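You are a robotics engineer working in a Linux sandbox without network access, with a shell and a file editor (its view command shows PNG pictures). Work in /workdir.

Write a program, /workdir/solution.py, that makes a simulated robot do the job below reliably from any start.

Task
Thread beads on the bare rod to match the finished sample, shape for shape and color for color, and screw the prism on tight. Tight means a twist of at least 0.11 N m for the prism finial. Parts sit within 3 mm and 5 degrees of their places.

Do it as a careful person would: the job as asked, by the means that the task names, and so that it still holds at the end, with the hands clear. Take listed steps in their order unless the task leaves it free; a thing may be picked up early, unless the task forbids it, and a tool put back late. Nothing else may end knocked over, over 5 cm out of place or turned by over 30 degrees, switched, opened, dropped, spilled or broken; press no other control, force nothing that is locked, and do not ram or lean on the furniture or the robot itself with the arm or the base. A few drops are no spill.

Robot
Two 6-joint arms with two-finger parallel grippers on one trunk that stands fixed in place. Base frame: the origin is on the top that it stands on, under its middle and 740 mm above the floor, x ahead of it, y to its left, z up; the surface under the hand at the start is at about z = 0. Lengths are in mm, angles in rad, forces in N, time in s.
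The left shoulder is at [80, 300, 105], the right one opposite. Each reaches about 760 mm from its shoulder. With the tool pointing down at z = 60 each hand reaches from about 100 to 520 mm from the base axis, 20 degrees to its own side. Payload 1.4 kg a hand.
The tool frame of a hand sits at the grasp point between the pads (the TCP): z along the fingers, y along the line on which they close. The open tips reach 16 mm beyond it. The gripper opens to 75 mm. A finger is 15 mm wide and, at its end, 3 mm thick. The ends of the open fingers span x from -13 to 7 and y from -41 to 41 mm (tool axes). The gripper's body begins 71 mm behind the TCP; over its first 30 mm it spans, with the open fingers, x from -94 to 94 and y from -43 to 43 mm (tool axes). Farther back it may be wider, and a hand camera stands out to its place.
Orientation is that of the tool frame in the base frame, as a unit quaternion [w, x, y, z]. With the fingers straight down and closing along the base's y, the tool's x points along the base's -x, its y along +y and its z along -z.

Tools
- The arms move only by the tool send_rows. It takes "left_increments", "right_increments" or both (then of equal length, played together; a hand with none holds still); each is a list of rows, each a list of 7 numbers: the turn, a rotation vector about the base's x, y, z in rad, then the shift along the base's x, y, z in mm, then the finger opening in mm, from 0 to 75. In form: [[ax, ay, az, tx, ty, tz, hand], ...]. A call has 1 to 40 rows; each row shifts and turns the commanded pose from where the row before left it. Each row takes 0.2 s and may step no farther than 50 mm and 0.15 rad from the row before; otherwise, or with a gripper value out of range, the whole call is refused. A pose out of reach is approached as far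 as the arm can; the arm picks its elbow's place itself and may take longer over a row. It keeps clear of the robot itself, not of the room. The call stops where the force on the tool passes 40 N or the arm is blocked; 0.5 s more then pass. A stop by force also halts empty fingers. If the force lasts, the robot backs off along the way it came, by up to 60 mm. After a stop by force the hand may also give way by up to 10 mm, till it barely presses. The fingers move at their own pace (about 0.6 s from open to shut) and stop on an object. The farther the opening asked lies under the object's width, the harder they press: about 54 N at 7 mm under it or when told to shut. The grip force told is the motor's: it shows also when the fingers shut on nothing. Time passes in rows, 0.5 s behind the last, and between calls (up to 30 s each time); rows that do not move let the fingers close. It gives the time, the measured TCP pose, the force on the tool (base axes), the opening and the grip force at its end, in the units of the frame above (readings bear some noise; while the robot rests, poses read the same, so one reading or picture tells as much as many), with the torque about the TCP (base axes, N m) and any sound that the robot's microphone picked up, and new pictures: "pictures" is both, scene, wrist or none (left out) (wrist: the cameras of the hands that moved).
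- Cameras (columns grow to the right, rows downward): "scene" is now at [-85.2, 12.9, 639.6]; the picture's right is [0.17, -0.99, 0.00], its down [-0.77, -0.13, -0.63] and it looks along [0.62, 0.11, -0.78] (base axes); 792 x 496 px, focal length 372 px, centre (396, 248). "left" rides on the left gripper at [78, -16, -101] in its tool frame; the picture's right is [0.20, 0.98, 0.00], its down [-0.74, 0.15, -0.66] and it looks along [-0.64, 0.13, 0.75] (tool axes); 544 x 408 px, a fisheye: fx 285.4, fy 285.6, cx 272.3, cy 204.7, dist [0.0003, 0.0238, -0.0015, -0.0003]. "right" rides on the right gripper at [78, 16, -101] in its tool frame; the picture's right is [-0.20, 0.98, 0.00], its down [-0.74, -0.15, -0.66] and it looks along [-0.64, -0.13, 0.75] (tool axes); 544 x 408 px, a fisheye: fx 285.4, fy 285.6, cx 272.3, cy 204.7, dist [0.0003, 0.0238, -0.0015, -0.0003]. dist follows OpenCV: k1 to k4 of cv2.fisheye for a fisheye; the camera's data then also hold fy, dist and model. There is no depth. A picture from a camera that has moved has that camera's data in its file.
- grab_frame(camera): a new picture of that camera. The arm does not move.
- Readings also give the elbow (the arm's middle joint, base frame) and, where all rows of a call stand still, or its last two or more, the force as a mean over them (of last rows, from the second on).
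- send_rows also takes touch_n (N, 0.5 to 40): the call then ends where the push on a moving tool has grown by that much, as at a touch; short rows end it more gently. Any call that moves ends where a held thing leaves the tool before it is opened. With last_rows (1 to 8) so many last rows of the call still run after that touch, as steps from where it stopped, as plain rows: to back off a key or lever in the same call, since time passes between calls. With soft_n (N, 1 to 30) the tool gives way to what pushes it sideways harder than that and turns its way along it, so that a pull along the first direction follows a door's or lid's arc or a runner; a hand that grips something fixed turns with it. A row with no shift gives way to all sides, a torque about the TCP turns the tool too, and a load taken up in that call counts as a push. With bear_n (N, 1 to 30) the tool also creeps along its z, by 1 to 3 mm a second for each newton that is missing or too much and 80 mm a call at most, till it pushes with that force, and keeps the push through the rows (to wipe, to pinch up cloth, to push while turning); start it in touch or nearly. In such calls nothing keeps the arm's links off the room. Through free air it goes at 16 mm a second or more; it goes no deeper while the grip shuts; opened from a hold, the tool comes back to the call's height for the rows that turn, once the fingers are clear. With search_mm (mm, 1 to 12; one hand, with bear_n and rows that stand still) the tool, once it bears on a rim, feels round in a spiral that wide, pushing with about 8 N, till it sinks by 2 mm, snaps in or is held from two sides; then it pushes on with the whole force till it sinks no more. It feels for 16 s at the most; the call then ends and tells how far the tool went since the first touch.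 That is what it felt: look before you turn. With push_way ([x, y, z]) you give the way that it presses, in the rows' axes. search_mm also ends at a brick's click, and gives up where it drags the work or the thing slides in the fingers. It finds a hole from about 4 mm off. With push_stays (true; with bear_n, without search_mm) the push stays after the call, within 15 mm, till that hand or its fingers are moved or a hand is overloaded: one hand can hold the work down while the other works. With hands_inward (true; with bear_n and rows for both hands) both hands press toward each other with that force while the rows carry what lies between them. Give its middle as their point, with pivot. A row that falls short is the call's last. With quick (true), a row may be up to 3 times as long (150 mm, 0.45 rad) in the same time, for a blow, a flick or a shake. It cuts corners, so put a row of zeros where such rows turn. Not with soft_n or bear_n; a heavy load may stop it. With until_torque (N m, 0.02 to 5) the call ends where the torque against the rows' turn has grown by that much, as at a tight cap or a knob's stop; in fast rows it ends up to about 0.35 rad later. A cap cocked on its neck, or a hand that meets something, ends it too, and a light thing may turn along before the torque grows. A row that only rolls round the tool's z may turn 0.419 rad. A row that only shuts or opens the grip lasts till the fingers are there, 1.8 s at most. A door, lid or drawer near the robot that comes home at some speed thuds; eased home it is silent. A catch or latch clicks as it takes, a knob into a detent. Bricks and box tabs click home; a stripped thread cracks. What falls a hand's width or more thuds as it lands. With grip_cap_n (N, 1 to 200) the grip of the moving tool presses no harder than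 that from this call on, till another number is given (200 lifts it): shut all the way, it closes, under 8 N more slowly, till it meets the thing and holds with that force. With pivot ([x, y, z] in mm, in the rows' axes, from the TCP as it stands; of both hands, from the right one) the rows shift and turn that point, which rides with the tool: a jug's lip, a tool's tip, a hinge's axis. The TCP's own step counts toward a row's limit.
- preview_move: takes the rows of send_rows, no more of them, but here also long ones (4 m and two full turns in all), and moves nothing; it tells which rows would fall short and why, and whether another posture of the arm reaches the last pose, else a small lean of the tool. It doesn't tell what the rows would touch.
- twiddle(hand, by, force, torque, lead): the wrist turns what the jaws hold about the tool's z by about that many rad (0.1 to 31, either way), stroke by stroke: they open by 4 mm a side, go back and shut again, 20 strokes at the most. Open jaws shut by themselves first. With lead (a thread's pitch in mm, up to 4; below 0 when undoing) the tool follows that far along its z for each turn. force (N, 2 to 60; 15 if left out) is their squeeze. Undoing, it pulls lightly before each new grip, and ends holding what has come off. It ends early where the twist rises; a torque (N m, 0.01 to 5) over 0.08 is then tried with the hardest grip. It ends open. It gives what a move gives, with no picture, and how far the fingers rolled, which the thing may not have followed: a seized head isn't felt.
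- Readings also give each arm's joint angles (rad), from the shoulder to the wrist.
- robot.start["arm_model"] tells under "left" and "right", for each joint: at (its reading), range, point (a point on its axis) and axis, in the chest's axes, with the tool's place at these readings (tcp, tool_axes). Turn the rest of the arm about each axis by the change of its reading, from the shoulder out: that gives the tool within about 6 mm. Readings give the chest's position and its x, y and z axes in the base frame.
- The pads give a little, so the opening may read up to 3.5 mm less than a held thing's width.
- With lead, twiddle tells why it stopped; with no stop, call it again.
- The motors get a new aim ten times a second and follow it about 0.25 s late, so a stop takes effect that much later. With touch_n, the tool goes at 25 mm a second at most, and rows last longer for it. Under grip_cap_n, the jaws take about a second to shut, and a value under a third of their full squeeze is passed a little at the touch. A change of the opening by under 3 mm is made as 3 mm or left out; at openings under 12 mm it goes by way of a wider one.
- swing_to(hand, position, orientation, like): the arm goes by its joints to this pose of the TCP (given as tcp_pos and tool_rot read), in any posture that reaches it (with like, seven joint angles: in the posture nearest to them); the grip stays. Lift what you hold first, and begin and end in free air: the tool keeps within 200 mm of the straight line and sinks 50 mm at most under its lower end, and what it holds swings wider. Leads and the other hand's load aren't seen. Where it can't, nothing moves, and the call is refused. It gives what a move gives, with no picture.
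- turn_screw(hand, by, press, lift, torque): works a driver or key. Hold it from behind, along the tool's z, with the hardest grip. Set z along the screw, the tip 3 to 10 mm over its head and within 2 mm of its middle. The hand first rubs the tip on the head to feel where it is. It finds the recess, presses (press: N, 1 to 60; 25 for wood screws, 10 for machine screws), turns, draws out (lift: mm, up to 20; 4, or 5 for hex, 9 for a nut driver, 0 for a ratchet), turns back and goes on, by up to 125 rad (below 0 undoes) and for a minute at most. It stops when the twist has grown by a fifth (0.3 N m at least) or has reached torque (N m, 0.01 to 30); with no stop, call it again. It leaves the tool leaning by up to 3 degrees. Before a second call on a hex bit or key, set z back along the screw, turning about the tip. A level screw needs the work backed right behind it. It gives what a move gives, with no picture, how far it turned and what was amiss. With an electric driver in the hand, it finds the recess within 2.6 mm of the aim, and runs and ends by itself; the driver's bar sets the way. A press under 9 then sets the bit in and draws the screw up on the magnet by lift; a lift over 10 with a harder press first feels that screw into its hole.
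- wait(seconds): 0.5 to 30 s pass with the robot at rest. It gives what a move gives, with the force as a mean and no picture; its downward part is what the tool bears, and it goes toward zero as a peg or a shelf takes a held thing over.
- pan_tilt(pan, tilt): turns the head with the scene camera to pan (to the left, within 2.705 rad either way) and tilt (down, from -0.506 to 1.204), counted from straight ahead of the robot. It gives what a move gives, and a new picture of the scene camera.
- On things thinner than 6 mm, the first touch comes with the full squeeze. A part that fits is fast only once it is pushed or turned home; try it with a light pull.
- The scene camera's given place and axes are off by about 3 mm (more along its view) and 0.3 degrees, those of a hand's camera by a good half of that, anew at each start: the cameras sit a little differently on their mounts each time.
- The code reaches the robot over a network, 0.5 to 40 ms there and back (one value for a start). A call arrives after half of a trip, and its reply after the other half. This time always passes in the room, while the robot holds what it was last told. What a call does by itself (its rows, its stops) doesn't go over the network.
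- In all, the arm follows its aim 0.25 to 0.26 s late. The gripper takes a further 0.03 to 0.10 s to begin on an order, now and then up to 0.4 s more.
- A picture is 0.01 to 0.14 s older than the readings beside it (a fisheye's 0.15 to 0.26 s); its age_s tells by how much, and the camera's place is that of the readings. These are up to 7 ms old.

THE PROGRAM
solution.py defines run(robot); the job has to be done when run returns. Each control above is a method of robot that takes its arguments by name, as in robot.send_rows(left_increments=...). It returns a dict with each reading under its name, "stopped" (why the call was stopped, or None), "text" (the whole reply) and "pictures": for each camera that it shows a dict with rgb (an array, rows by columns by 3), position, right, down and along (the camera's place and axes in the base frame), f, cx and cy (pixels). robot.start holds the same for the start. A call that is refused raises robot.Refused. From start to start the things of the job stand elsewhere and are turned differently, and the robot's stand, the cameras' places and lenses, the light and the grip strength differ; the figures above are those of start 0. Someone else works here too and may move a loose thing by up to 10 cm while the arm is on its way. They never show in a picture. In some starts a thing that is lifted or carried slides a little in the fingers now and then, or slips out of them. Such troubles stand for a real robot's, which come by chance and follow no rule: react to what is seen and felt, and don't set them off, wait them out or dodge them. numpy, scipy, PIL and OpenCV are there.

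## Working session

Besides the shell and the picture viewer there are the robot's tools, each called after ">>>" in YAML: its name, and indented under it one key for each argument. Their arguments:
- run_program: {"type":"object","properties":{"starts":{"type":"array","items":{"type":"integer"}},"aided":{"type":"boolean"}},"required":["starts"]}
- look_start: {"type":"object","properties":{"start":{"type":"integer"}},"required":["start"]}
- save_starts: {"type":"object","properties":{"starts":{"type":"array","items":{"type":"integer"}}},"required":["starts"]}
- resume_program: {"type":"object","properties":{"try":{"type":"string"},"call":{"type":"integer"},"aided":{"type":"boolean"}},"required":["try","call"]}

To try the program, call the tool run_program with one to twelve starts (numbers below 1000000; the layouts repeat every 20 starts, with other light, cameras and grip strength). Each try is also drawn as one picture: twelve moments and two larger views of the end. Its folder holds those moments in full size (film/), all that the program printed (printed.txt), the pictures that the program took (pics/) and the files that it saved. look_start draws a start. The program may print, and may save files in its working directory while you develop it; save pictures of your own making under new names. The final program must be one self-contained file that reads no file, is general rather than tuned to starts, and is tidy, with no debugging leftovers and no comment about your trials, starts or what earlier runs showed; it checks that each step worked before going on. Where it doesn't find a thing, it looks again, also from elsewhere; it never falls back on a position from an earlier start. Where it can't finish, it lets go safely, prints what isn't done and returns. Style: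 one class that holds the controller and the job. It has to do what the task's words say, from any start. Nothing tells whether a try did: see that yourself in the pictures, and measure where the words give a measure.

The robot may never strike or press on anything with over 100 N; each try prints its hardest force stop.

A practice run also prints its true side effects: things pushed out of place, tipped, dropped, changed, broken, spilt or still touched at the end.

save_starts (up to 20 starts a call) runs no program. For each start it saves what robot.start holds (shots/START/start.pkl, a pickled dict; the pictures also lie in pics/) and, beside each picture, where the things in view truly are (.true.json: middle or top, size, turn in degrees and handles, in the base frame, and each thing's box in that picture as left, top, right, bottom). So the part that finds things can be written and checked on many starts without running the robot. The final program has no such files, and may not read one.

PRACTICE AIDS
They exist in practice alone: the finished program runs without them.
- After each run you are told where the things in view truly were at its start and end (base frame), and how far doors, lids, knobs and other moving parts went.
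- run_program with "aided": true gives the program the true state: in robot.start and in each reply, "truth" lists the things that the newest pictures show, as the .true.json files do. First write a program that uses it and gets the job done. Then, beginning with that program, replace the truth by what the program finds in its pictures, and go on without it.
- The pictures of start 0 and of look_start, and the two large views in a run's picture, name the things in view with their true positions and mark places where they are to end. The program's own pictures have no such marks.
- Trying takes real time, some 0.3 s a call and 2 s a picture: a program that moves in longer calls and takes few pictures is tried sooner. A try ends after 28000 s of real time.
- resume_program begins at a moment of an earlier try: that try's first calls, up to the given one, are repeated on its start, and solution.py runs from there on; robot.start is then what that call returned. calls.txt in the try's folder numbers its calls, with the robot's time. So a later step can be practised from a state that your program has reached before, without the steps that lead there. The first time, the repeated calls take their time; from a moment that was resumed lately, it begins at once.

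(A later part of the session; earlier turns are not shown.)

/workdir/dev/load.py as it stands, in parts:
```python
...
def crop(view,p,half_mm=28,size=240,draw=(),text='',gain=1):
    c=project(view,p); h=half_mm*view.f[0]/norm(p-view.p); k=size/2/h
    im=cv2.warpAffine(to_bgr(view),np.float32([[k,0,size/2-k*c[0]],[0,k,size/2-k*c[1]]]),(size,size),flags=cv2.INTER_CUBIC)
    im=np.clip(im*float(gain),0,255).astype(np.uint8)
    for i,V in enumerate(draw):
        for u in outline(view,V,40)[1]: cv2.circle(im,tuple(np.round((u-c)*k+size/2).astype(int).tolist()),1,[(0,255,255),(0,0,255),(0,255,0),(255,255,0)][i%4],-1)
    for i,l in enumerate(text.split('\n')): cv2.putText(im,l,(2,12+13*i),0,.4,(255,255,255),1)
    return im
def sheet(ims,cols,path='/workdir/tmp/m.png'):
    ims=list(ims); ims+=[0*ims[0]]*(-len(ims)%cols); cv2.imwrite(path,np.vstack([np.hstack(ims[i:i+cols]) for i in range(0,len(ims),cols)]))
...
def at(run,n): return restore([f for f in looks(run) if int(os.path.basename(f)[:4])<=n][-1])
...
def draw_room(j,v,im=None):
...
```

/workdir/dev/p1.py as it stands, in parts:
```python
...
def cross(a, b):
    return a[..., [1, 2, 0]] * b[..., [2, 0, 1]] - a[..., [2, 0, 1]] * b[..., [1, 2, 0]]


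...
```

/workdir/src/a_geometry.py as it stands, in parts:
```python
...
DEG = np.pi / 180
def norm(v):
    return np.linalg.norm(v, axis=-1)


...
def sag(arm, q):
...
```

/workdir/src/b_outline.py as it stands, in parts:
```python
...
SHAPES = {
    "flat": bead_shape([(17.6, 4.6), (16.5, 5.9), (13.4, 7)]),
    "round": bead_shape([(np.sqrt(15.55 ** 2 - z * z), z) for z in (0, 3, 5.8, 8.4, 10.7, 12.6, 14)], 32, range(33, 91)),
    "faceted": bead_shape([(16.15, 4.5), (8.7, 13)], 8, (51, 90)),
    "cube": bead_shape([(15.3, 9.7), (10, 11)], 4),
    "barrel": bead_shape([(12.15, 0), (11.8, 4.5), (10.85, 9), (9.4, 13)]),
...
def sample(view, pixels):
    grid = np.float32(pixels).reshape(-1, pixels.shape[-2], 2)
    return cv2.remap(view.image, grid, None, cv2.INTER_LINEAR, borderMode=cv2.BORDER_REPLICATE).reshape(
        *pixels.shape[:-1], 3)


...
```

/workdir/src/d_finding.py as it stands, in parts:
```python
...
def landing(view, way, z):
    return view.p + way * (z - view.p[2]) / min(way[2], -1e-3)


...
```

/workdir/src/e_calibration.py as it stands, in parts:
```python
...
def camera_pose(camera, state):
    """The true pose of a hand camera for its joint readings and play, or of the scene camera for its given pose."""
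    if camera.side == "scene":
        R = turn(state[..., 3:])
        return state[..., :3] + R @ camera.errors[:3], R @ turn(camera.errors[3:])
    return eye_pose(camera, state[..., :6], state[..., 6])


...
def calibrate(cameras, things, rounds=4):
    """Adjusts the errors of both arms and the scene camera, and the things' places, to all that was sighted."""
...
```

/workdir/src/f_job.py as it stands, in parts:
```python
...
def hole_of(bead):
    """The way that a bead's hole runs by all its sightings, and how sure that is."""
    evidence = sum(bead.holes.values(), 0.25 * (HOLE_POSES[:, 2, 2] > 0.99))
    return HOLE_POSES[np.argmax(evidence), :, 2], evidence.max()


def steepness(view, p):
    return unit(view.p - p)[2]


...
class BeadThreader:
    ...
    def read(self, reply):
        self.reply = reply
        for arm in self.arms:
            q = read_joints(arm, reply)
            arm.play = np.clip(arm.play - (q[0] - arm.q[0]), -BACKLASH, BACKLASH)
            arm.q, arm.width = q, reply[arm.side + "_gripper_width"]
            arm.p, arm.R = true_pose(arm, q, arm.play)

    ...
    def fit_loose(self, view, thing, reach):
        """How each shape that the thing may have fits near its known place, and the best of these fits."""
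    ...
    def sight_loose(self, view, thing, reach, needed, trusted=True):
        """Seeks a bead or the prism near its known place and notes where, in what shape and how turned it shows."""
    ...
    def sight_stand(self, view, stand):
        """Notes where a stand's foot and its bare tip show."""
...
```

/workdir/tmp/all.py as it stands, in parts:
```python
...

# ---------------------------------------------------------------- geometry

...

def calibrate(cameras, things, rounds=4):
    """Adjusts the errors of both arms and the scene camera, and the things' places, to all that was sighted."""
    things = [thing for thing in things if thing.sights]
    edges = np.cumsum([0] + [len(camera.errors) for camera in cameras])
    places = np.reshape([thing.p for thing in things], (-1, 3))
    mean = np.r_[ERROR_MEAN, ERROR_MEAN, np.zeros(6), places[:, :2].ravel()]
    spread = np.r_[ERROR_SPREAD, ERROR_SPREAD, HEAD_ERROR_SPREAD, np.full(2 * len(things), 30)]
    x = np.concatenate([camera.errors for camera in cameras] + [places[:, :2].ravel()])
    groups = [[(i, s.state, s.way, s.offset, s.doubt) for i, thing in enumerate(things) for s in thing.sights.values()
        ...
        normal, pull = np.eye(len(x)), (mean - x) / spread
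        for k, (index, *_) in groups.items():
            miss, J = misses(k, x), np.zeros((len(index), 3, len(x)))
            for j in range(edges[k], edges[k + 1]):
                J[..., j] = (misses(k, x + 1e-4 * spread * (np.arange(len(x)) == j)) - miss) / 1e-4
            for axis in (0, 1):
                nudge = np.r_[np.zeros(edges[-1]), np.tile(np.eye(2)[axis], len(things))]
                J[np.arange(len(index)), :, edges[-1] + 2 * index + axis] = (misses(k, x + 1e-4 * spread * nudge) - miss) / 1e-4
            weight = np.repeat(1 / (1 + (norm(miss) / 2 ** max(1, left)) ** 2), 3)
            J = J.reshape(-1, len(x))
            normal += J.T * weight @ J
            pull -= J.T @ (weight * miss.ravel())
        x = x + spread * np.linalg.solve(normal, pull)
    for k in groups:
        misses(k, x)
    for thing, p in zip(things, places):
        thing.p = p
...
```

```bash
cd /workdir; cat dev/tw.py dev/tw2.py; R="030_start30 030_start36 030_start32 030_start39 030_start46 030_start48"; python3 dev/tw2.py $R; python3 dev/tw.py $R | cut -c1-900; for r in $R; do echo $r; grep -E "HOLD|STROKES|hold_foot" runs/$r/out.txt; done
```

```text
import pickle,sys,numpy as np
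for run in sys.argv[1:]:
    L=pickle.load(open(f'/workdir/runs/{run}/log.pkl','rb')); out=open(f'/workdir/runs/{run}/out.txt').read().split('\n')
    l=[l for l in out if 'STROKES' in l][0]; a=int(l[1:l.index(']')]); h=l.split()[2]; g='left' if h=='right' else 'right'
    t=[int(l[1:l.index(']')]) for l in out if 'TIGHT' in l] or [0]; T={}; print(run); line=[]
    for i in range(len(L)):
        n,k,o=L[i]
        for x in o.get('truth') or []: T[x['name']]=x
        if i>a and n=='wait' and k['seconds']>1 and i<(t[0] or 1e9)+25:
            f,p=T['marble foot'],T['prism finial']; nx=[L[i+d][2] for d in (1,2,3,4)]
            print(f" {i+1}{'*' if i+5==t[0] else ' '} tw {np.mean([o[h+'_wrist_torque'] for o in nx],0).round(2)} F {np.mean([o[h+'_force'] for o in nx],0).round(1)} hold {np.mean([o[g+'_force'] for o in nx],0).round(1)} foot {f['centre'][:2]} {f['yaw']} t{f['tilt']} rel {(p['yaw']-f['yaw'])%360}")
import pickle,sys,numpy as np
for run in sys.argv[1:]:
    L=pickle.load(open(f'/workdir/runs/{run}/log.pkl','rb')); out=open(f'/workdir/runs/{run}/out.txt').read().split('\n')
    l=[l for l in out if 'STROKES' in l]
    if not l: continue
    l=l[0]; a=int(l[1:l.index(']')]); h=l.split()[2]; T={}; line=[]; last=None; tot=0
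    for i in range(len(L)):
        n,k,o=L[i]
        for x in o.get('truth') or []: T[x['name']]=x
        if i>a:
            f,p=T['marble foot'],T['prism finial']; rel=(p['yaw']-f['yaw'])%360
            if last is None: line.append(f'START rel{rel:.0f} z{p["centre"][2]:.0f}')
            else: tot+=(last-rel+180)%360-180
            last=rel
            if n=='wait' and k['seconds']>1: line.append(f"{tot:.0f}:{np.mean([L[i+d][2][h+'_wrist_torque'][2] for d in (1,2,3,4) if i+d<len(L)]):.2f}")
    print(run,h,' '.join(line),f'END {tot:.0f} rel{rel:.0f} z{p["centre"][2]:.0f}')
030_start30 left START rel296 z289 2196:0.06 2223:0.16 2230:0.28 2233:0.25 2235:0.28 2241:0.17 END 2241 rel215 z284
030_start36 left START rel338 z289 2176:0.02 2226:0.22 2232:0.25 2236:0.17 END 2236 rel262 z284
030_start32 left START rel354 z289 2214:0.16 2221:0.22 2227:0.25 2233:0.15 END 2233 rel281 z284
030_start39 right START rel223 z289 2214:0.15 2238:0.27 2242:0.16 END 2242 rel141 z284
030_start46 right START rel309 z289 2222:0.15 2228:0.22 2235:0.17 END 2235 rel234 z284
030_start48 right START rel349 z289 2211:0.29 2217:0.15 END 2218 rel291 z284
030_start30
 1320  tw [-0.12  0.08  0.06] F [ 0.2 -1.  -0.2] hold [-0.1 -0.2 18.2] foot [324.0, 370.0] -25.0 t0 rel 260.0
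 1330  tw [-0.04 -0.04  0.16] F [-0.5 -1.4  1. ] hold [ 0.4  0.  18.4] foot [324.0, 370.0] -25.0 t0 rel 233.0
 1335  tw [ 0.09 -0.04  0.28] F [-0.9 -2.5  0.6] hold [ 0.  -0.4 18.2] foot [323.0, 370.0] -26.0 t0 rel 226.0
 1340  tw [-0.03  0.02  0.25] F [-1.5 -1.8  1.5] hold [-0.2 -0.3 18. ] foot [321.0, 371.0] -29.0 t0 rel 223.0
 1345  tw [-0.08  0.06  0.28] F [-1.9 -1.   1.1] hold [-0.4 -0.2 18.9] foot [319.0, 373.0] -33.0 t0 rel 221.0
 1350  tw [-0.14  0.04  0.16] F [-0.7 -0.4  0.1] hold [-0.2 -0.1 18.9] foot [319.0, 374.0] -34.0 t0 rel 215.0
030_start36
 1007  tw [-0.02  0.01  0.02] F [-0.7  0.7 -1. ] hold [-0.4 -0.2 17.6] foot [311.0, -33.0] -89.0 t0 rel 322.0
 1018  tw [-0.16  0.12  0.22] F [-2.1  1.2  2.5] hold [-0.2  0.  16.9] foot [312.0, -32.0] -91.0 t0 rel 272.0
 1023  tw [-0.08  0.11  0.25] F [-1.6  1.1  2.2] hold [-0.1 -0.1 17.6] foot [312.0, -31.0] -92.0 t0 rel 266.0
 1028  tw [-0.06  0.1   0.17] F [-0.8  1.7  1.8] hold [ 0.2 -0.2 17.4] foot [314.0, -30.0] -94.0 t0 rel 262.0
030_start32
 1065  tw [-0.1   0.06  0.16] F [-1.2  1.3  1.7] hold [ 0.7  0.4 16.3] foot [217.0, -109.0] 109.0 t0 rel 300.0
 1070  tw [-0.16  0.05  0.22] F [-1.   1.8  1.5] hold [ 0.2  0.5 17.6] foot [217.0, -109.0] 109.0 t0 rel 293.0
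 1075  tw [-0.12  0.07  0.25] F [-1.   1.9  1.2] hold [-0.1  0.  17.4] foot [217.0, -109.0] 109.0 t0 rel 287.0
 1080  tw [-0.05  0.09  0.15] F [-0.6  1.   1.2] hold [ 0.2  0.7 18.6] foot [217.0, -109.0] 108.0 t0 rel 281.0
030_start39
 996  tw [-0.01 -0.08  0.15] F [-0.8 -1.2  0.8] hold [ 0.   0.4 17.1] foot [305.0, -22.0] -90.0 t0 rel 169.0
 1001  tw [ 0.06 -0.07  0.27] F [-2.8 -3.9  1. ] hold [-0.1  0.2 17.2] foot [302.0, -24.0] -94.0 t0 rel 145.0
 1006  tw [ 0.01 -0.04  0.16] F [-3.  -2.8  1.3] hold [-0.3 -0.8 17.1] foot [300.0, -25.0] -96.0 t0 rel 141.0
030_start46
 939  tw [-0.   -0.03  0.16] F [ 0.4 -0.9  1.8] hold [-0.6  0.4 18.7] foot [267.0, 48.0] -73.0 t0 rel 247.0
 944  tw [ 0.09 -0.02  0.22] F [-0.  -2.5  1.3] hold [ 0.2 -0.4 18.4] foot [267.0, 48.0] -73.0 t0 rel 241.0
 949  tw [ 0.12 -0.04  0.18] F [-0.8 -2.6  0.2] hold [-0.2  0.1 19. ] foot [267.0, 48.0] -73.0 t0 rel 234.0
030_start48
 1160  tw [-0.06 -0.31  0.29] F [-1.3 -2.5  1.4] hold [-0.1  0.3 17. ] foot [325.0, 49.0] 171.0 t0 rel 298.0
 1165  tw [-0.11 -0.24  0.15] F [-1.5 -1.5  1.5] hold [ 0.2  0.1 17.7] foot [325.0, 49.0] 171.0 t0 rel 292.0
030_start30
  [1025] !! hold_foot: the fingertips did not come to rest on the foot
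[1036] HOLD right 28 [ -0.2 -49.6  14.3] [-1.3  8.4 -5.2] off [ -0.5  -3.6 -10.3] [1.1, 0.4, 18.2]
[1036] STROKES left 59.99999999999999 [ 65.  55.  45.  35.  25.  15.   5.  -5. -15. -25. -35.]
030_start36
[748] HOLD right 60 [-11.7 -30.3  15.1] [ 2.7  7.6 -5.9] off [-4.4 -3.5 -7.5] [-0.4, 0.1, 18.8]
[748] STROKES left 59.99999999999999 [  -3.  -13.  -23.  -33.  -43.  -53.  -63.  -73.  -83.  -93. -103. -113.]
030_start32
[780] HOLD right 60 [  5.3 -37.2  14.9] [-0.9  8.2 -5.7] off [ 1.3 -2.4 -3.4] [0.4, 0.8, 16.6]
[780] STROKES left 59.99999999999999 [ -18.4  -28.4  -38.4  -48.4  -58.4  -68.4  -78.4  -88.4  -98.4 -108.4 -118.4]
030_start39
  [702] !! hold_foot: the fingertips did not come to rest on the foot
  [710] !! hold_foot: the fingertips did not come to rest on the foot
  [720] !! hold_foot: the fingertips did not come to rest on the foot
[730] HOLD left 60 [-24.5  30.3  14.9] [ 5.2 -6.3 -5.7] off [ -3.5   5.2 -10.2] [0.3, -0.9, 18.1]
[730] STROKES right 65.0 [ 98.5  88.5  78.5  68.5  58.5  48.5  38.5  28.5  18.5   8.5  -1.5 -11.5]
030_start46
[672] HOLD left 60 [-0.1 37.3 15.3] [ 0.9 -7.9 -6.1] off [-6.9  0.8 -5.6] [-0.9, 0.3, 19.6]
[672] STROKES right 65.0 [109.6  99.6  89.6  79.6  69.6  59.6  49.6  39.6  29.6  19.6   9.6  -0.4]
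030_start48
[892] HOLD left 60 [-16.7  30.8  15.1] [ 3.7 -7.2 -5.9] off [-5.5  3.1 -8.4] [-0.4, 0.2, 17.3]
[892] STROKES right 65.0 [102.6  92.6  82.6  72.6  62.6  52.6  42.6  32.6  22.6  12.6   2.6  -7.4]
```

```bash
cd /workdir && cat dev/load.py; awk '/MOUNTED 9/{f=1} f' runs/030_start42/out.txt | cut -c1-150 | head -40
```

```text
import glob,pickle,json,sys,time,os
_s=''.join(open(_f).read() for _f in sorted(glob.glob('/workdir/src/[a-y]_*.py'))); open('/workdir/tmp/all.py','w').write(_s); exec(compile(_s,'/workdir/tmp/all.py','exec'))
np.set_printoptions(precision=2,suppress=True,linewidth=190)
def readpic(path):
    j=json.load(open(path+'.json')); j['rgb']=cv2.imread(path+'.png')[...,::-1].copy(); return j
def truth_of(s):
    T=[]
    for c in('scene','left','right'):
        j=json.load(open(f'/workdir/shots/{s}/pics/000_{c}.true.json'))
        for t in (j if isinstance(j,list) else j['things']):
            if not any(t['name']==u['name'] and t['centre']==u['centre'] for u in T): T.append(t)
    return T
def to_bgr(view): return np.clip(view.image@np.linalg.inv(OPPONENT),0,255).astype(np.uint8)[...,::-1].copy()
def crop(view,p,half_mm=28,size=240,draw=(),text='',gain=1):
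    c=project(view,p); h=half_mm*view.f[0]/norm(p-view.p); k=size/2/h
    im=cv2.warpAffine(to_bgr(view),np.float32([[k,0,size/2-k*c[0]],[0,k,size/2-k*c[1]]]),(size,size),flags=cv2.INTER_CUBIC)
    im=np.clip(im*float(gain),0,255).astype(np.uint8)
    for i,V in enumerate(draw):
        for u in outline(view,V,40)[1]: cv2.circle(im,tuple(np.round((u-c)*k+size/2).astype(int).tolist()),1,[(0,255,255),(0,0,255),(0,255,0),(255,255,0)][i%4],-1)
    for i,l in enumerate(text.split('\n')): cv2.putText(im,l,(2,12+13*i),0,.4,(255,255,255),1)
    return im
def sheet(ims,cols,path='/workdir/tmp/m.png'):
    ims=list(ims); ims+=[0*ims[0]]*(-len(ims)%cols); cv2.imwrite(path,np.vstack([np.hstack(ims[i:i+cols]) for i in range(0,len(ims),cols)]))
exec(open('/workdir/dev/cal.py').read())
def cal_arm(s,h):
    a=make_arm(pickle.load(open(f'/workdir/shots/{s}/start.pkl','rb')),h); e=np.array(CAL[s,h]); e[:6]*=a.signs
    e[6:9]-=np.cross([e[9],e[10],0],[0,0,64]); a.errors=e; return a
def old_views(run,s):
    L=pickle.load(open(f'/workdir/runs/{run}/log.pkl','rb')); A={h:cal_arm(s,h) for h in('left','right')}
    files={h:sorted(glob.glob(f'/workdir/runs/{run}/pics/*_{h}.png')) for h in A}; idx={h:0 for h in A}; out={}
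    for n,k,o in L:
        if 'left_tcp_pos' in o:
            for a in A.values():
                q=read_joints(a,o); a.play=np.clip(a.play-(q[0]-a.q[0]),-BACKLASH,BACKLASH); a.q=q
        for h in (o.get('pictures') or {}):
            if h in A:
                f=files[h][idx[h]][:-4]; idx[h]+=1
                v=make_view(readpic(f)); v.p,v.R=eye_pose(A[h],A[h].q,A[h].play); v.tools={g:true_pose(A[g],A[g].q,A[g].play) for g in A}; out[os.path.basename(f)]=v
    return out
def plane(v,o,ex,ey,r,k=10,step=5,gain=1):
    x,y=np.meshgrid(np.arange(r[0],r[1],1/k),np.arange(r[2],r[3],1/k))
    im=cv2.remap(to_bgr(v),np.float32(project(v,o+x[...,None]*ex+y[...,None]*ey)),None,cv2.INTER_CUBIC); im=np.clip(im*float(gain),0,255).astype(np.uint8)
    for a in range(r[0],r[1],step):
        for b in range(r[2],r[3],step): cv2.circle(im,(int((a-r[0])*k),int((b-r[2])*k)),2 if a%(2*step)==0==b%(2*step) else 1,(0,0,255) if a==0 or b==0 else (0,255,0),-1)
    return im
def restore(path):
    d=pickle.load(open(path,'rb')); j=BeadThreader.__new__(BeadThreader); j.__dict__.update(d['state']); j.reply=d['reply']; j.T=d['truth']; views=[]
    for w,png in zip(d.get('views',[]),d.get('png',[])):
        v=make_view(dict(rgb=cv2.imdecode(png,1),position=[0,0,0],right=[1,0,0],down=[0,1,0],along=[0,0,1],f=1,cx=0,cy=0)); vars(v).update(w); views.append(v)
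    return j,views
def looks(run): return sorted(glob.glob(f'/workdir/runs/{run}/st/*_look.pkl'))
def at(run,n): return restore([f for f in looks(run) if int(os.path.basename(f)[:4])<=n][-1])
COL={'onyx':'black','moonstone':'white','amethyst':'violet','lapis':'blue','amber':'amber','jade':'green','rose':'pink'}
def draw_room(j,v,im=None):
    im=to_bgr(v) if im is None else im
    for b in j.clutter:
        c=np.array([[1,1,0],[1,-1,0],[-1,-1,0],[-1,1,0]])*[b[3]+b[5],b[4]+b[5],0]@yawed(b[2]).T+[b[0],b[1],0]
        cv2.polylines(im,[project(v,c).round().astype(np.int32)],True,(0,0,255))
    for t in j.loose:
        for V in ([NUT,GLASS] if t.kind=='prism' else [SHAPES[t.shape].vertices]):
            for u in outline(v,V@t.R.T+t.p,16)[1]: cv2.circle(im,tuple(u.round().astype(int).tolist()),1,(0,255,255),-1)
    return im
class Refused(Exception): pass
[573] MOUNTED 9
[577] t=882 survey scene eye [-88.  -1. 631.] n=6 res [1.2 0.3 0.2] med 0.21 loose 4 former 13
[580] t=889 survey right eye [ 450. -136.   90.] n=2 res [7.9 0. ] med 3.94 loose 4 former 14
[584] t=900 survey left eye [423. 210. 117.] n=2 res [0.7 0. ] med 0.36 loose 4 former 14
[587] t=903 survey left eye [461. 175. 104.] n=3 res [0.8 0.3 0.2] med 0.35 loose 4 former 14
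[590] t=908 survey left eye [343. 122. 104.] n=1 res [0.6] med 0.57 loose 4 former 14
[595] t=921 survey right eye [ 458. -135.   84.] n=2 res [8.7 0. ] med 4.37 loose 4 former 15
[599] t=933 survey left eye [360. 189. 119.] n=2 res [1.5 0. ] med 0.77 loose 4 former 15
[602] t=936 survey left eye [366. 153.  99.] n=2 res [1.6 1.2] med 1.38 loose 4 former 15
[606] t=946 survey right eye [ 343. -232.  176.] n=4 res [1.4 0.6 0.5] med 0.56 loose 4 former 15
[610] t=957 survey left eye [461. 188. 109.] n=3 res [1.1 1.1 0.4] med 1.06 loose 4 former 15
[613] t=962 survey left eye [347.  68. 143.] n=3 res [0.9 0.6 0.5] med 0.63 loose 4 former 15
[618] t=976 survey right eye [ 459. -134.   84.] n=2 res [8.5 0. ] med 4.26 loose 4 former 16
[622] t=987 survey left eye [363. 199. 121.] n=2 res [1. 0.] med 0.52 loose 4 former 16
[625] t=990 survey left eye [385. 154.  99.] n=2 res [1.4 0.4] med 0.87 loose 4 former 16
[629] t=1001 survey right eye [ 361. -213.  172.] n=4 res [1.4 0.4 0.4] med 0.38 loose 4 former 16
[633] t=1013 survey left eye [354.  57. 152.] n=3 res [0.4 0.4 0.1] med 0.39 loose 4 former 16
[637] t=1024 survey right eye [ 459. -136.   86.] n=2 res [8.3 0. ] med 4.14 loose 4 former 17
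[641] t=1036 survey left eye [380. 199. 119.] n=2 res [0.9 0. ] med 0.47 loose 4 former 17
[644] t=1039 survey left eye [400. 181. 103.] n=3 res [1.1 0.8 0.3] med 0.78 loose 4 former 17
[648] t=1049 survey right eye [ 336. -221.  170.] n=4 res [1.6 1.  0.6] med 0.84 loose 4 former 17
[652] t=1059 survey left eye [362.  56. 156.] n=3 res [1.1 1.1 0.7] med 1.08 loose 4 former 17
[657] t=1072 survey right eye [ 459. -136.   83.] n=2 res [8. 0.] med 3.98 loose 4 former 18
[660] t=1075 survey right eye [ 452. -112.   99.] n=2 res [9.5 0.9] med 5.20 loose 4 former 18
[667] t=1087 survey left eye [336.  84. 159.] n=2 res [0.1 0. ] med 0.06 loose 4 former 19
[672] t=1099 survey right eye [ 460. -136.   84.] n=2 res [7.6 0. ] med 3.78 loose 4 former 19
[676] t=1110 survey left eye [399. 207. 124.] n=3 res [1.  0.8 0. ] med 0.80 loose 4 former 19
[679] t=1114 survey left eye [411. 163. 100.] n=2 res [0.8 0.7] med 0.76 loose 4 former 19
[682] t=1118 survey left eye [334.  62. 169.] n=2 res [0.5 0.4] med 0.46 loose 4 former 19
[686] t=1130 survey right eye [ 460. -137.   85.] n=2 res [7.3 0. ] med 3.66 loose 4 former 20
[690] t=1141 survey left eye [419. 210. 117.] n=2 res [1.1 0. ] med 0.56 loose 4 former 20
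[693] t=1144 survey left eye [367. 155. 104.] n=2 res [1.5 1.2] med 1.35 loose 4 former 20
  [693] !! approach: the next piece was not found
[696] t=1152 survey scene eye [-88.  -1. 631.] n=6 res [1.  0.3 0.3] med 0.27 loose 4 former 20
[701] t=1162 survey right eye [ 461. -135.   86.] n=2 res [7.7 0. ] med 3.86 loose 4 former 21
[705] t=1172 survey left eye [397. 206. 120.] n=2 res [0.4 0. ] med 0.21 loose 4 former 21
[708] t=1176 survey left eye [403. 158. 104.] n=3 res [1.3 0.2 0.2] med 0.25 loose 4 former 21
[713] t=1190 survey right eye [ 462. -136.   84.] n=2 res [7.6 0. ] med 3.80 loose 4 former 22
[717] t=1200 survey left eye [365. 191. 112.] n=2 res [0.5 0. ] med 0.23 loose 4 former 22
[720] t=1204 survey left eye [425. 174. 112.] n=2 res [0.8 0.1] med 0.41 loose 4 former 22
```

```bash
cd /workdir && sed -i 's/for d in (1,2,3,4)/for d in (0,1,2,3)/' dev/tw.py dev/tw2.py && python3 dev/tw2.py 030_start30 030_start36 030_start32 030_start39 030_start46 030_start48; cat > tmp/a.py <<'E'
exec(open('dev/load.py').read())
ims=[]
for n in (577,580,584,587,590,595,599,602,606,610,613,618):
    j,(v,)=at('030_start42',n); t=[t for t in j.loose if t.colour=='violet'][0]
    fits,f=j.fit_loose(v,t,7)
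    print(n,v.camera.side,t.p,t.shape,t.R[:,2],'ev',round(hole_of(t)[1],2),'found',f.p,round(f.match,2),'land',landing(v,f.p-v.p,t.p[2]),'steep',steepness(v,t.p).round(2))
    ims.append(crop(v,t.p,45,300,[t.p+SHAPES[t.shape].vertices@t.R.T,f.p+SHAPES['faceted'].vertices@f.R.T],str(n)))
print(j.T['faceted amethyst bead'])
sheet(ims,4)
E
python3 tmp/a.py
```

```text
030_start30 left START rel296 z289 2196:0.07 2223:0.15 2230:0.16 2233:0.19 2235:0.18 2241:0.21 END 2241 rel215 z284
030_start36 left START rel338 z289 2176:0.01 2226:0.17 2232:0.20 2236:0.23 END 2236 rel262 z284
030_start32 left START rel354 z289 2214:0.12 2221:0.18 2227:0.19 2233:0.21 END 2233 rel281 z284
030_start39 right START rel223 z289 2214:0.05 2238:0.21 2242:0.22 END 2242 rel141 z284
030_start46 right START rel309 z289 2222:0.11 2228:0.15 2235:0.22 END 2235 rel234 z284
030_start48 right START rel349 z289 2211:0.19 2217:0.21 END 2218 rel291 z284
577 scene [445.06  26.36  13.  ] faceted [0. 0. 1.] ev 3.42 found [445.19  26.08  13.04] 0.91 land [445.22  26.08  13.  ] steep 0.76
580 right [445.07  26.36  13.  ] faceted [0. 0. 1.] ev 3.41 found [436.48  26.08  15.87] 0.74 land [435.96  32.33  13.  ] steep 0.43
584 left [436.04  32.25  13.  ] faceted [ 0. -0.  1.] ev 0.65 found [444.2   29.67  14.61] 0.79 land [444.54  26.83  13.  ] steep 0.5
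587 left [444.6   26.88  13.  ] faceted [-0.  0.  1.] ev 0.45 found [444.99  26.31  12.84] 0.72 land [445.01  26.57  13.  ] steep 0.52
590 left [444.86  26.7   13.  ] faceted [0. 0. 1.] ev 0.82 found [445.1   26.17  13.25] 0.81 land [445.38  25.91  13.  ] steep 0.55
595 right [444.95  26.35  13.  ] faceted [-0.  0.  1.] ev 1.25 found [435.36  25.51  16.58] 0.71 land [434.15  34.09  13.  ] steep 0.4
599 left [434.24  34.01  13.  ] faceted [ 0. -0.  1.] ev 0.6 found [443.87  32.44  15.6 ] 0.72 land [446.    28.48  13.  ] steep 0.52
602 left [445.88  28.45  13.  ] faceted [0. 0. 1.] ev 0.31 found [444.77  26.39  12.93] 0.77 land [444.71  26.49  13.  ] steep 0.5
606 right [445.24  27.16  13.  ] faceted [-0.  0.  1.] ev 0.7 found [444.59  26.95  11.85] 0.81 land [443.87  25.14  13.  ] steep 0.5
610 left [444.84  26.66  13.  ] faceted [-0.  0.  1.] ev 0.66 found [445.69  27.41  12.53] 0.75 land [445.77  28.19  13.  ] steep 0.51
613 left [445.24  27.07  13.  ] faceted [-0.  0.  1.] ev 0.89 found [443.98  26.24  14.11] 0.94 land [444.82  25.88  13.  ] steep 0.77
618 right [444.97  26.25  13.  ] faceted [-0.  0.  1.] ev 1.8 found [435.58  25.89  16.73] 0.67 land [434.3   34.77  13.  ] steep 0.4
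[{'name': 'faceted amethyst bead', 'centre': [441.0, 19.0, 13.0], 'size': [33.0, 33.0, 26.0], 'yaw': 33.0, 'tilt': 0, 'foot_top_z': [0.0, 26.0]}]
```

View /workdir/tmp/m.png

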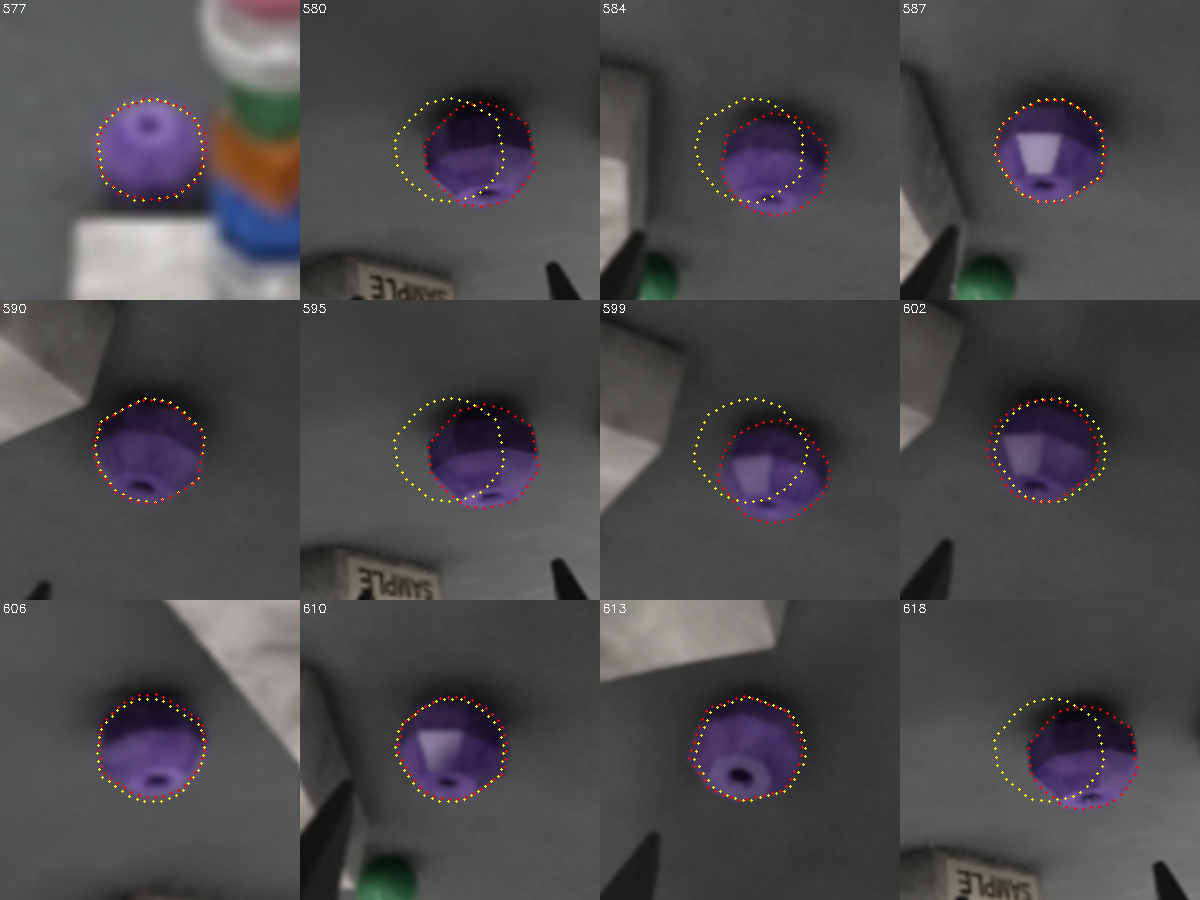

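```bash
cd /workdir && cat > tmp/a.py <<'E'
exec(open('dev/load.py').read())
for n in (580,595,606,618,629,660):
    j,(v,)=at('030_start42',n); a=j.arms[1]
    print(n,a.q,a.p,a.R[:,2],j.reply['right_force'],j.reply['right_wrist_torque'],'sag',sag(a,a.q)/DEG)
print(a.errors*np.r_[[57]*6,1,1,1,57,57,1,1,1,[57]*10])
j,(v,)=at('030_start42',577); a=j.arms[1]
S={}
for t in [j.rod,j.sample]+j.loose+j.former:
    for k,s in t.sights.items():
        if s.side=='right':
            p,R=camera_pose(a,s.state); S.setdefault(k[0][1],[s.state,[]])[1].append(norm(np.cross(R@s.way,t.p+s.offset-p)))
for k in sorted(S): print(round(k),S[k][0][:6],len(S[k][1]),np.median(S[k][1]).round(1),np.max(S[k][1]).round(1))
print(j.rod.p,j.sample.p)
E
python3 tmp/a.py
```

```text
580 [ 0.45  0.71  1.15  1.06 -0.73 -1.16] [450.11  -7.24  75.75] [-0.08  0.7  -0.71] [1.1, 0.7, 0.5] [-0.04, 0.0, -0.01] sag [ 0.    0.58  0.29  0.13  0.32 -0.01]
595 [ 0.44  0.75  1.11  1.12 -0.78 -1.24] [450.11  -6.05  73.01] [-0.12  0.72 -0.69] [-0.5, 0.5, 0.2] [-0.01, -0.01, 0.03] sag [ 0.    0.61  0.31  0.12  0.34 -0.01]
606 [ 0.35  0.26  1.55  1.05 -0.37 -0.79] [ 403.78 -127.37  129.98] [ 0.21  0.46 -0.86] [1.7, -0.9, -0.4] [0.0, 0.01, -0.01] sag [ 0.    0.42  0.35  0.13  0.22 -0.01]
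618 [ 0.44  0.75  1.1   1.12 -0.78 -1.24] [450.53  -5.5   73.53] [-0.12  0.72 -0.69] [-0.9, -0.5, 0.1] [0.0, -0.01, -0.03] sag [ 0.    0.53  0.35  0.06  0.33 -0.01]
629 [ 0.39  0.37  1.43  1.09 -0.35 -0.8 ] [ 416.96 -107.94  121.46] [ 0.18  0.44 -0.88] [1.2, 0.2, 0.5] [-0.04, -0.01, -0.02] sag [ 0.    0.41  0.4   0.07  0.21 -0.01]
660 [ 0.5   0.78  1.01  1.12 -0.68 -1.09] [452.7   15.84  79.6 ] [-0.07  0.68 -0.73] [-1.0, -0.3, -0.2] [0.0, 0.02, 0.0] sag [ 0.    0.52  0.48  0.04  0.32 -0.01]
[  0.67  -0.21   0.07  -7.16  -0.64   1.9  -19.19  -1.7    4.18  -0.45  -0.74   1.56  -0.35  -0.3   -0.02   0.03   0.01   0.05   0.09   0.05   0.72   0.02   0.09   0.18]
84 [ 1.06 -0.31  1.69  1.18  0.02  0.03] 10 2.3 5.4
90 [ 0.4   0.37  1.42  1.42 -0.04  0.26] 5 0.6 1.9
96 [ 0.13 -0.34  1.85  1.32 -0.42 -1.23] 12 0.4 1.2
104 [1.42 0.2  1.54 1.27 0.28 1.77] 11 0.7 2.3
114 [ 1.11 -0.4   2.12  0.81  0.2  -0.72] 12 0.7 1.0
119 [ 0.48 -0.12  1.28  1.43 -0.31 -0.4 ] 5 0.5 1.0
127 [1.04 0.03 1.16 1.35 0.7  0.61] 1 0.7 0.7
130 [ 0.79 -0.03  1.22  1.39  0.17  0.18] 4 0.3 0.5
286 [ 1.18  0.11  2.03  0.41 -0.33 -0.43] 6 1.2 1.8
302 [1.14 0.01 2.19 0.25 0.04 0.01] 6 0.8 1.5
436 [ 1.02  0.28  1.85  0.41 -0.22 -0.26] 4 1.2 1.6
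696 [ 1.17  0.74  1.13  0.63  0.   -0.05] 1 1.9 1.9
827 [1.42 0.44 1.59 0.57 0.4  0.43] 2 1.0 1.4
[349.2   -9.38  31.  ] [528.35 216.33  31.  ]
```

```bash
cd /workdir && cat > tmp/a.py <<'E'
exec(open('dev/load.py').read())
j,(v,)=at('030_start42',580); a=j.arms[1]
t=[t for t in j.loose if t.colour=='violet'][0]
def rep():
    S={}
    for t in [j.rod,j.sample]+j.loose+j.former:
        for k,s in t.sights.items():
            if s.side=='right':
                p,R=camera_pose(a,s.state); S.setdefault(k[0][1],[s.state,[]])[1].append(norm(np.cross(R@s.way,t.p+s.offset-p)))
    for k in sorted(S): print(round(k),S[k][0][:6],len(S[k][1]),np.sort(S[k][1]).round(1))
    for b in j.arms: print(b.errors*np.r_[[57]*6,1,1,1,57,57,1,1,1,[57]*10])
    print(j.rod.p,j.sample.p,j.head.errors)
j.sight_stand(v,j.sample); j.sight_loose(v,t,7,.5,False)
rep(); j.adjust=None
calibrate(j.arms+[j.head],[j.rod,j.sample]+j.loose+j.former); rep()
calibrate(j.arms+[j.head],[j.rod,j.sample]+j.loose+j.former,12); rep()
cv2.imwrite('tmp/m.png',cv2.resize(draw_room(j,v),None,fx=1.6,fy=1.6))
E
python3 tmp/a.py
```

```text
84 [ 1.06 -0.31  1.69  1.18  0.02  0.03] 10 [1.9 2.  2.1 2.2 2.2 2.3 2.4 2.7 2.7 5.4]
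90 [ 0.4   0.37  1.42  1.42 -0.04  0.26] 5 [0.3 0.5 0.6 1.6 2. ]
96 [ 0.13 -0.34  1.85  1.32 -0.42 -1.23] 12 [0.  0.1 0.1 0.1 0.2 0.4 0.5 0.5 0.6 0.7 1.  1.2]
104 [1.42 0.2  1.54 1.27 0.28 1.77] 11 [0.2 0.2 0.2 0.3 0.6 0.7 0.9 1.5 1.7 1.8 2.3]
114 [ 1.11 -0.4   2.12  0.81  0.2  -0.72] 12 [0.3 0.3 0.4 0.4 0.6 0.7 0.8 0.8 0.8 0.9 0.9 1. ]
119 [ 0.48 -0.12  1.28  1.43 -0.31 -0.4 ] 5 [0.1 0.2 0.5 0.6 1. ]
127 [1.04 0.03 1.16 1.35 0.7  0.61] 1 [0.7]
130 [ 0.79 -0.03  1.22  1.39  0.17  0.18] 4 [0.3 0.3 0.4 0.5]
286 [ 1.18  0.11  2.03  0.41 -0.33 -0.43] 6 [1.  1.1 1.2 1.3 1.6 1.7]
302 [1.14 0.01 2.19 0.25 0.04 0.01] 6 [0.5 0.5 0.8 0.8 0.9 1.5]
436 [ 1.02  0.28  1.85  0.41 -0.22 -0.26] 4 [0.3 1.1 1.3 1.6]
696 [ 1.17  0.74  1.13  0.63  0.   -0.05] 1 [1.9]
827 [1.42 0.44 1.59 0.57 0.4  0.43] 2 [0.7 1.4]
889 [ 0.45  0.71  1.15  1.06 -0.73 -1.16] 1 [9.]
[-0.43  0.74  0.18  1.71 -2.2   0.81 13.41  3.36 -1.88  0.08 -1.26 -0.32 -0.64 -0.56  0.07 -0.16  0.01  0.03  0.06  0.29  0.79  0.09  0.1   0.  ]
[  0.63  -0.25   0.74  -7.65  -0.65   1.89 -19.69  -1.76   7.34  -0.4   -0.77   1.65   0.03   0.54  -0.01   0.09   0.01   0.06   0.06   0.07   0.61   0.11   0.11   0.19]
[349.21  -9.39  31.  ] [528.34 216.33  31.  ] [ 0.57 -0.09  2.45 -0.   -0.    0.  ]
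84 [ 1.06 -0.31  1.69  1.18  0.02  0.03] 10 [1.9 2.  2.1 2.2 2.2 2.3 2.4 2.7 2.7 5.4]
90 [ 0.4   0.37  1.42  1.42 -0.04  0.26] 5 [0.3 0.5 0.6 1.6 1.9]
96 [ 0.13 -0.34  1.85  1.32 -0.42 -1.23] 12 [0.  0.  0.  0.1 0.2 0.4 0.5 0.5 0.6 0.7 1.  1.2]
104 [1.42 0.2  1.54 1.27 0.28 1.77] 11 [0.2 0.2 0.3 0.3 0.6 0.7 0.9 1.5 1.7 1.8 2.4]
114 [ 1.11 -0.4   2.12  0.81  0.2  -0.72] 12 [0.3 0.3 0.4 0.4 0.6 0.7 0.8 0.8 0.9 0.9 0.9 1. ]
119 [ 0.48 -0.12  1.28  1.43 -0.31 -0.4 ] 5 [0.1 0.2 0.5 0.6 1. ]
127 [1.04 0.03 1.16 1.35 0.7  0.61] 1 [0.6]
130 [ 0.79 -0.03  1.22  1.39  0.17  0.18] 4 [0.3 0.3 0.3 0.5]
286 [ 1.18  0.11  2.03  0.41 -0.33 -0.43] 6 [0.9 1.1 1.1 1.2 1.5 1.7]
302 [1.14 0.01 2.19 0.25 0.04 0.01] 6 [0.5 0.5 0.8 0.9 1.  1.5]
436 [ 1.02  0.28  1.85  0.41 -0.22 -0.26] 4 [0.4 1.2 1.4 1.6]
696 [ 1.17  0.74  1.13  0.63  0.   -0.05] 1 [1.8]
827 [1.42 0.44 1.59 0.57 0.4  0.43] 2 [0.7 1.5]
889 [ 0.45  0.71  1.15  1.06 -0.73 -1.16] 1 [8.8]
[-0.43  0.74  0.19  1.71 -2.2   0.81 13.38  3.33 -1.88  0.07 -1.26 -0.33 -0.64 -0.57  0.07 -0.16  0.01  0.03  0.06  0.29  0.79  0.09  0.1   0.  ]
[  0.63  -0.26   0.7   -7.62  -0.65   1.88 -19.69  -1.71   7.11  -0.4   -0.76   1.63  -0.02   0.39  -0.01   0.09   0.01   0.06   0.06   0.07   0.62   0.11   0.11   0.18]
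[349.17  -9.41  31.  ] [528.27 216.3   31.  ] [ 0.58 -0.1   2.45 -0.   -0.    0.  ]
84 [ 1.06 -0.31  1.69  1.18  0.02  0.03] 10 [1.9 2.  2.1 2.2 2.2 2.3 2.3 2.7 2.7 5.4]
90 [ 0.4   0.37  1.42  1.42 -0.04  0.26] 5 [0.3 0.5 0.6 1.6 1.9]
96 [ 0.13 -0.34  1.85  1.32 -0.42 -1.23] 12 [0.  0.  0.  0.1 0.3 0.4 0.5 0.5 0.6 0.7 1.  1.2]
104 [1.42 0.2  1.54 1.27 0.28 1.77] 11 [0.1 0.2 0.3 0.3 0.6 0.8 0.9 1.5 1.8 1.8 2.4]
114 [ 1.11 -0.4   2.12  0.81  0.2  -0.72] 12 [0.3 0.3 0.4 0.4 0.6 0.7 0.8 0.8 0.9 0.9 0.9 1. ]
119 [ 0.48 -0.12  1.28  1.43 -0.31 -0.4 ] 5 [0.1 0.2 0.5 0.6 1. ]
127 [1.04 0.03 1.16 1.35 0.7  0.61] 1 [0.6]
130 [ 0.79 -0.03  1.22  1.39  0.17  0.18] 4 [0.3 0.3 0.3 0.5]
286 [ 1.18  0.11  2.03  0.41 -0.33 -0.43] 6 [0.9 1.1 1.1 1.2 1.5 1.6]
302 [1.14 0.01 2.19 0.25 0.04 0.01] 6 [0.5 0.5 0.8 0.9 1.  1.5]
436 [ 1.02  0.28  1.85  0.41 -0.22 -0.26] 4 [0.4 1.2 1.5 1.7]
696 [ 1.17  0.74  1.13  0.63  0.   -0.05] 1 [1.8]
827 [1.42 0.44 1.59 0.57 0.4  0.43] 2 [0.6 1.5]
889 [ 0.45  0.71  1.15  1.06 -0.73 -1.16] 1 [8.8]
[-0.43  0.74  0.19  1.71 -2.2   0.81 13.36  3.33 -1.88  0.07 -1.26 -0.33 -0.64 -0.57  0.07 -0.16  0.01  0.03  0.06  0.29  0.79  0.09  0.1   0.  ]
[  0.63  -0.27   0.7   -7.61  -0.65   1.87 -19.72  -1.7    7.08  -0.4   -0.76   1.63  -0.03   0.37  -0.01   0.09   0.01   0.06   0.06   0.07   0.62   0.11   0.11   0.18]
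[349.16  -9.41  31.  ] [528.25 216.3   31.  ] [ 0.58 -0.1   2.44 -0.   -0.    0.  ]
```

```bash
cd /workdir && cat >> tmp/a.py <<'E'
import inspect
src=open('tmp/all.py').read(); i=src.index('def calibrate'); k=src.index('# ------',i)
exec(src[i:k].replace('2 ** max(1, left)','30'))
print('-----')
calibrate(j.arms+[j.head],[j.rod,j.sample]+j.loose+j.former,8); rep()
E
python3 tmp/a.py | sed -n '/-----/,$p'; cat dev/cal.py | cut -c1-220
```

```text
-----
84 [ 1.06 -0.31  1.69  1.18  0.02  0.03] 10 [1.3 1.5 1.5 1.6 1.7 1.9 1.9 2.1 2.2 5.3]
90 [ 0.4   0.37  1.42  1.42 -0.04  0.26] 5 [0.5 0.6 0.7 1.4 1.5]
96 [ 0.13 -0.34  1.85  1.32 -0.42 -1.23] 12 [0.1 0.2 0.4 0.5 0.6 0.7 0.8 0.8 1.  1.1 1.4 1.6]
104 [1.42 0.2  1.54 1.27 0.28 1.77] 11 [0.2 0.4 0.5 0.6 0.8 1.1 1.2 1.6 1.8 2.3 2.5]
114 [ 1.11 -0.4   2.12  0.81  0.2  -0.72] 12 [0.5 0.5 0.7 0.7 0.9 0.9 1.  1.  1.  1.1 1.1 1.3]
119 [ 0.48 -0.12  1.28  1.43 -0.31 -0.4 ] 5 [0.4 0.5 1.1 1.2 1.3]
127 [1.04 0.03 1.16 1.35 0.7  0.61] 1 [0.7]
130 [ 0.79 -0.03  1.22  1.39  0.17  0.18] 4 [0.5 0.5 0.8 0.9]
286 [ 1.18  0.11  2.03  0.41 -0.33 -0.43] 6 [0.6 0.9 1.  1.  1.3 1.4]
302 [1.14 0.01 2.19 0.25 0.04 0.01] 6 [0.5 0.7 0.8 1.  1.1 1.1]
436 [ 1.02  0.28  1.85  0.41 -0.22 -0.26] 4 [0.9 1.7 1.8 2. ]
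696 [ 1.17  0.74  1.13  0.63  0.   -0.05] 1 [1.3]
827 [1.42 0.44 1.59 0.57 0.4  0.43] 2 [0.7 2.2]
889 [ 0.45  0.71  1.15  1.06 -0.73 -1.16] 1 [6.2]
[-0.47  0.68  0.43  1.63 -2.21  0.8  12.5   3.47 -1.55  0.06 -1.21 -0.58 -0.62 -0.57  0.09 -0.13  0.01  0.03  0.03  0.34  0.82  0.08  0.09 -0.03]
[  0.59  -0.28   0.69  -7.39  -0.71   1.82 -20.43  -1.22   5.3   -0.55  -0.58   1.63  -0.75  -1.45  -0.16   0.05   0.02   0.05   0.03  -0.05   0.94   0.01  -0.01   0.18]
[348.12  -9.2   31.  ] [526.59 216.22  31.  ] [ 0.84 -0.58  2.25 -0.   -0.    0.  ]
CAL={(0, 'left'): [-0.005655665389017305, 0.008910761064318146, 0.00567157324508871, 0.024816610569450188, -0.022841776083178816, -0.020611145134079915, 8.519235653624847, 0.3410198337979836, -2.65969335885776, -0.000236
```

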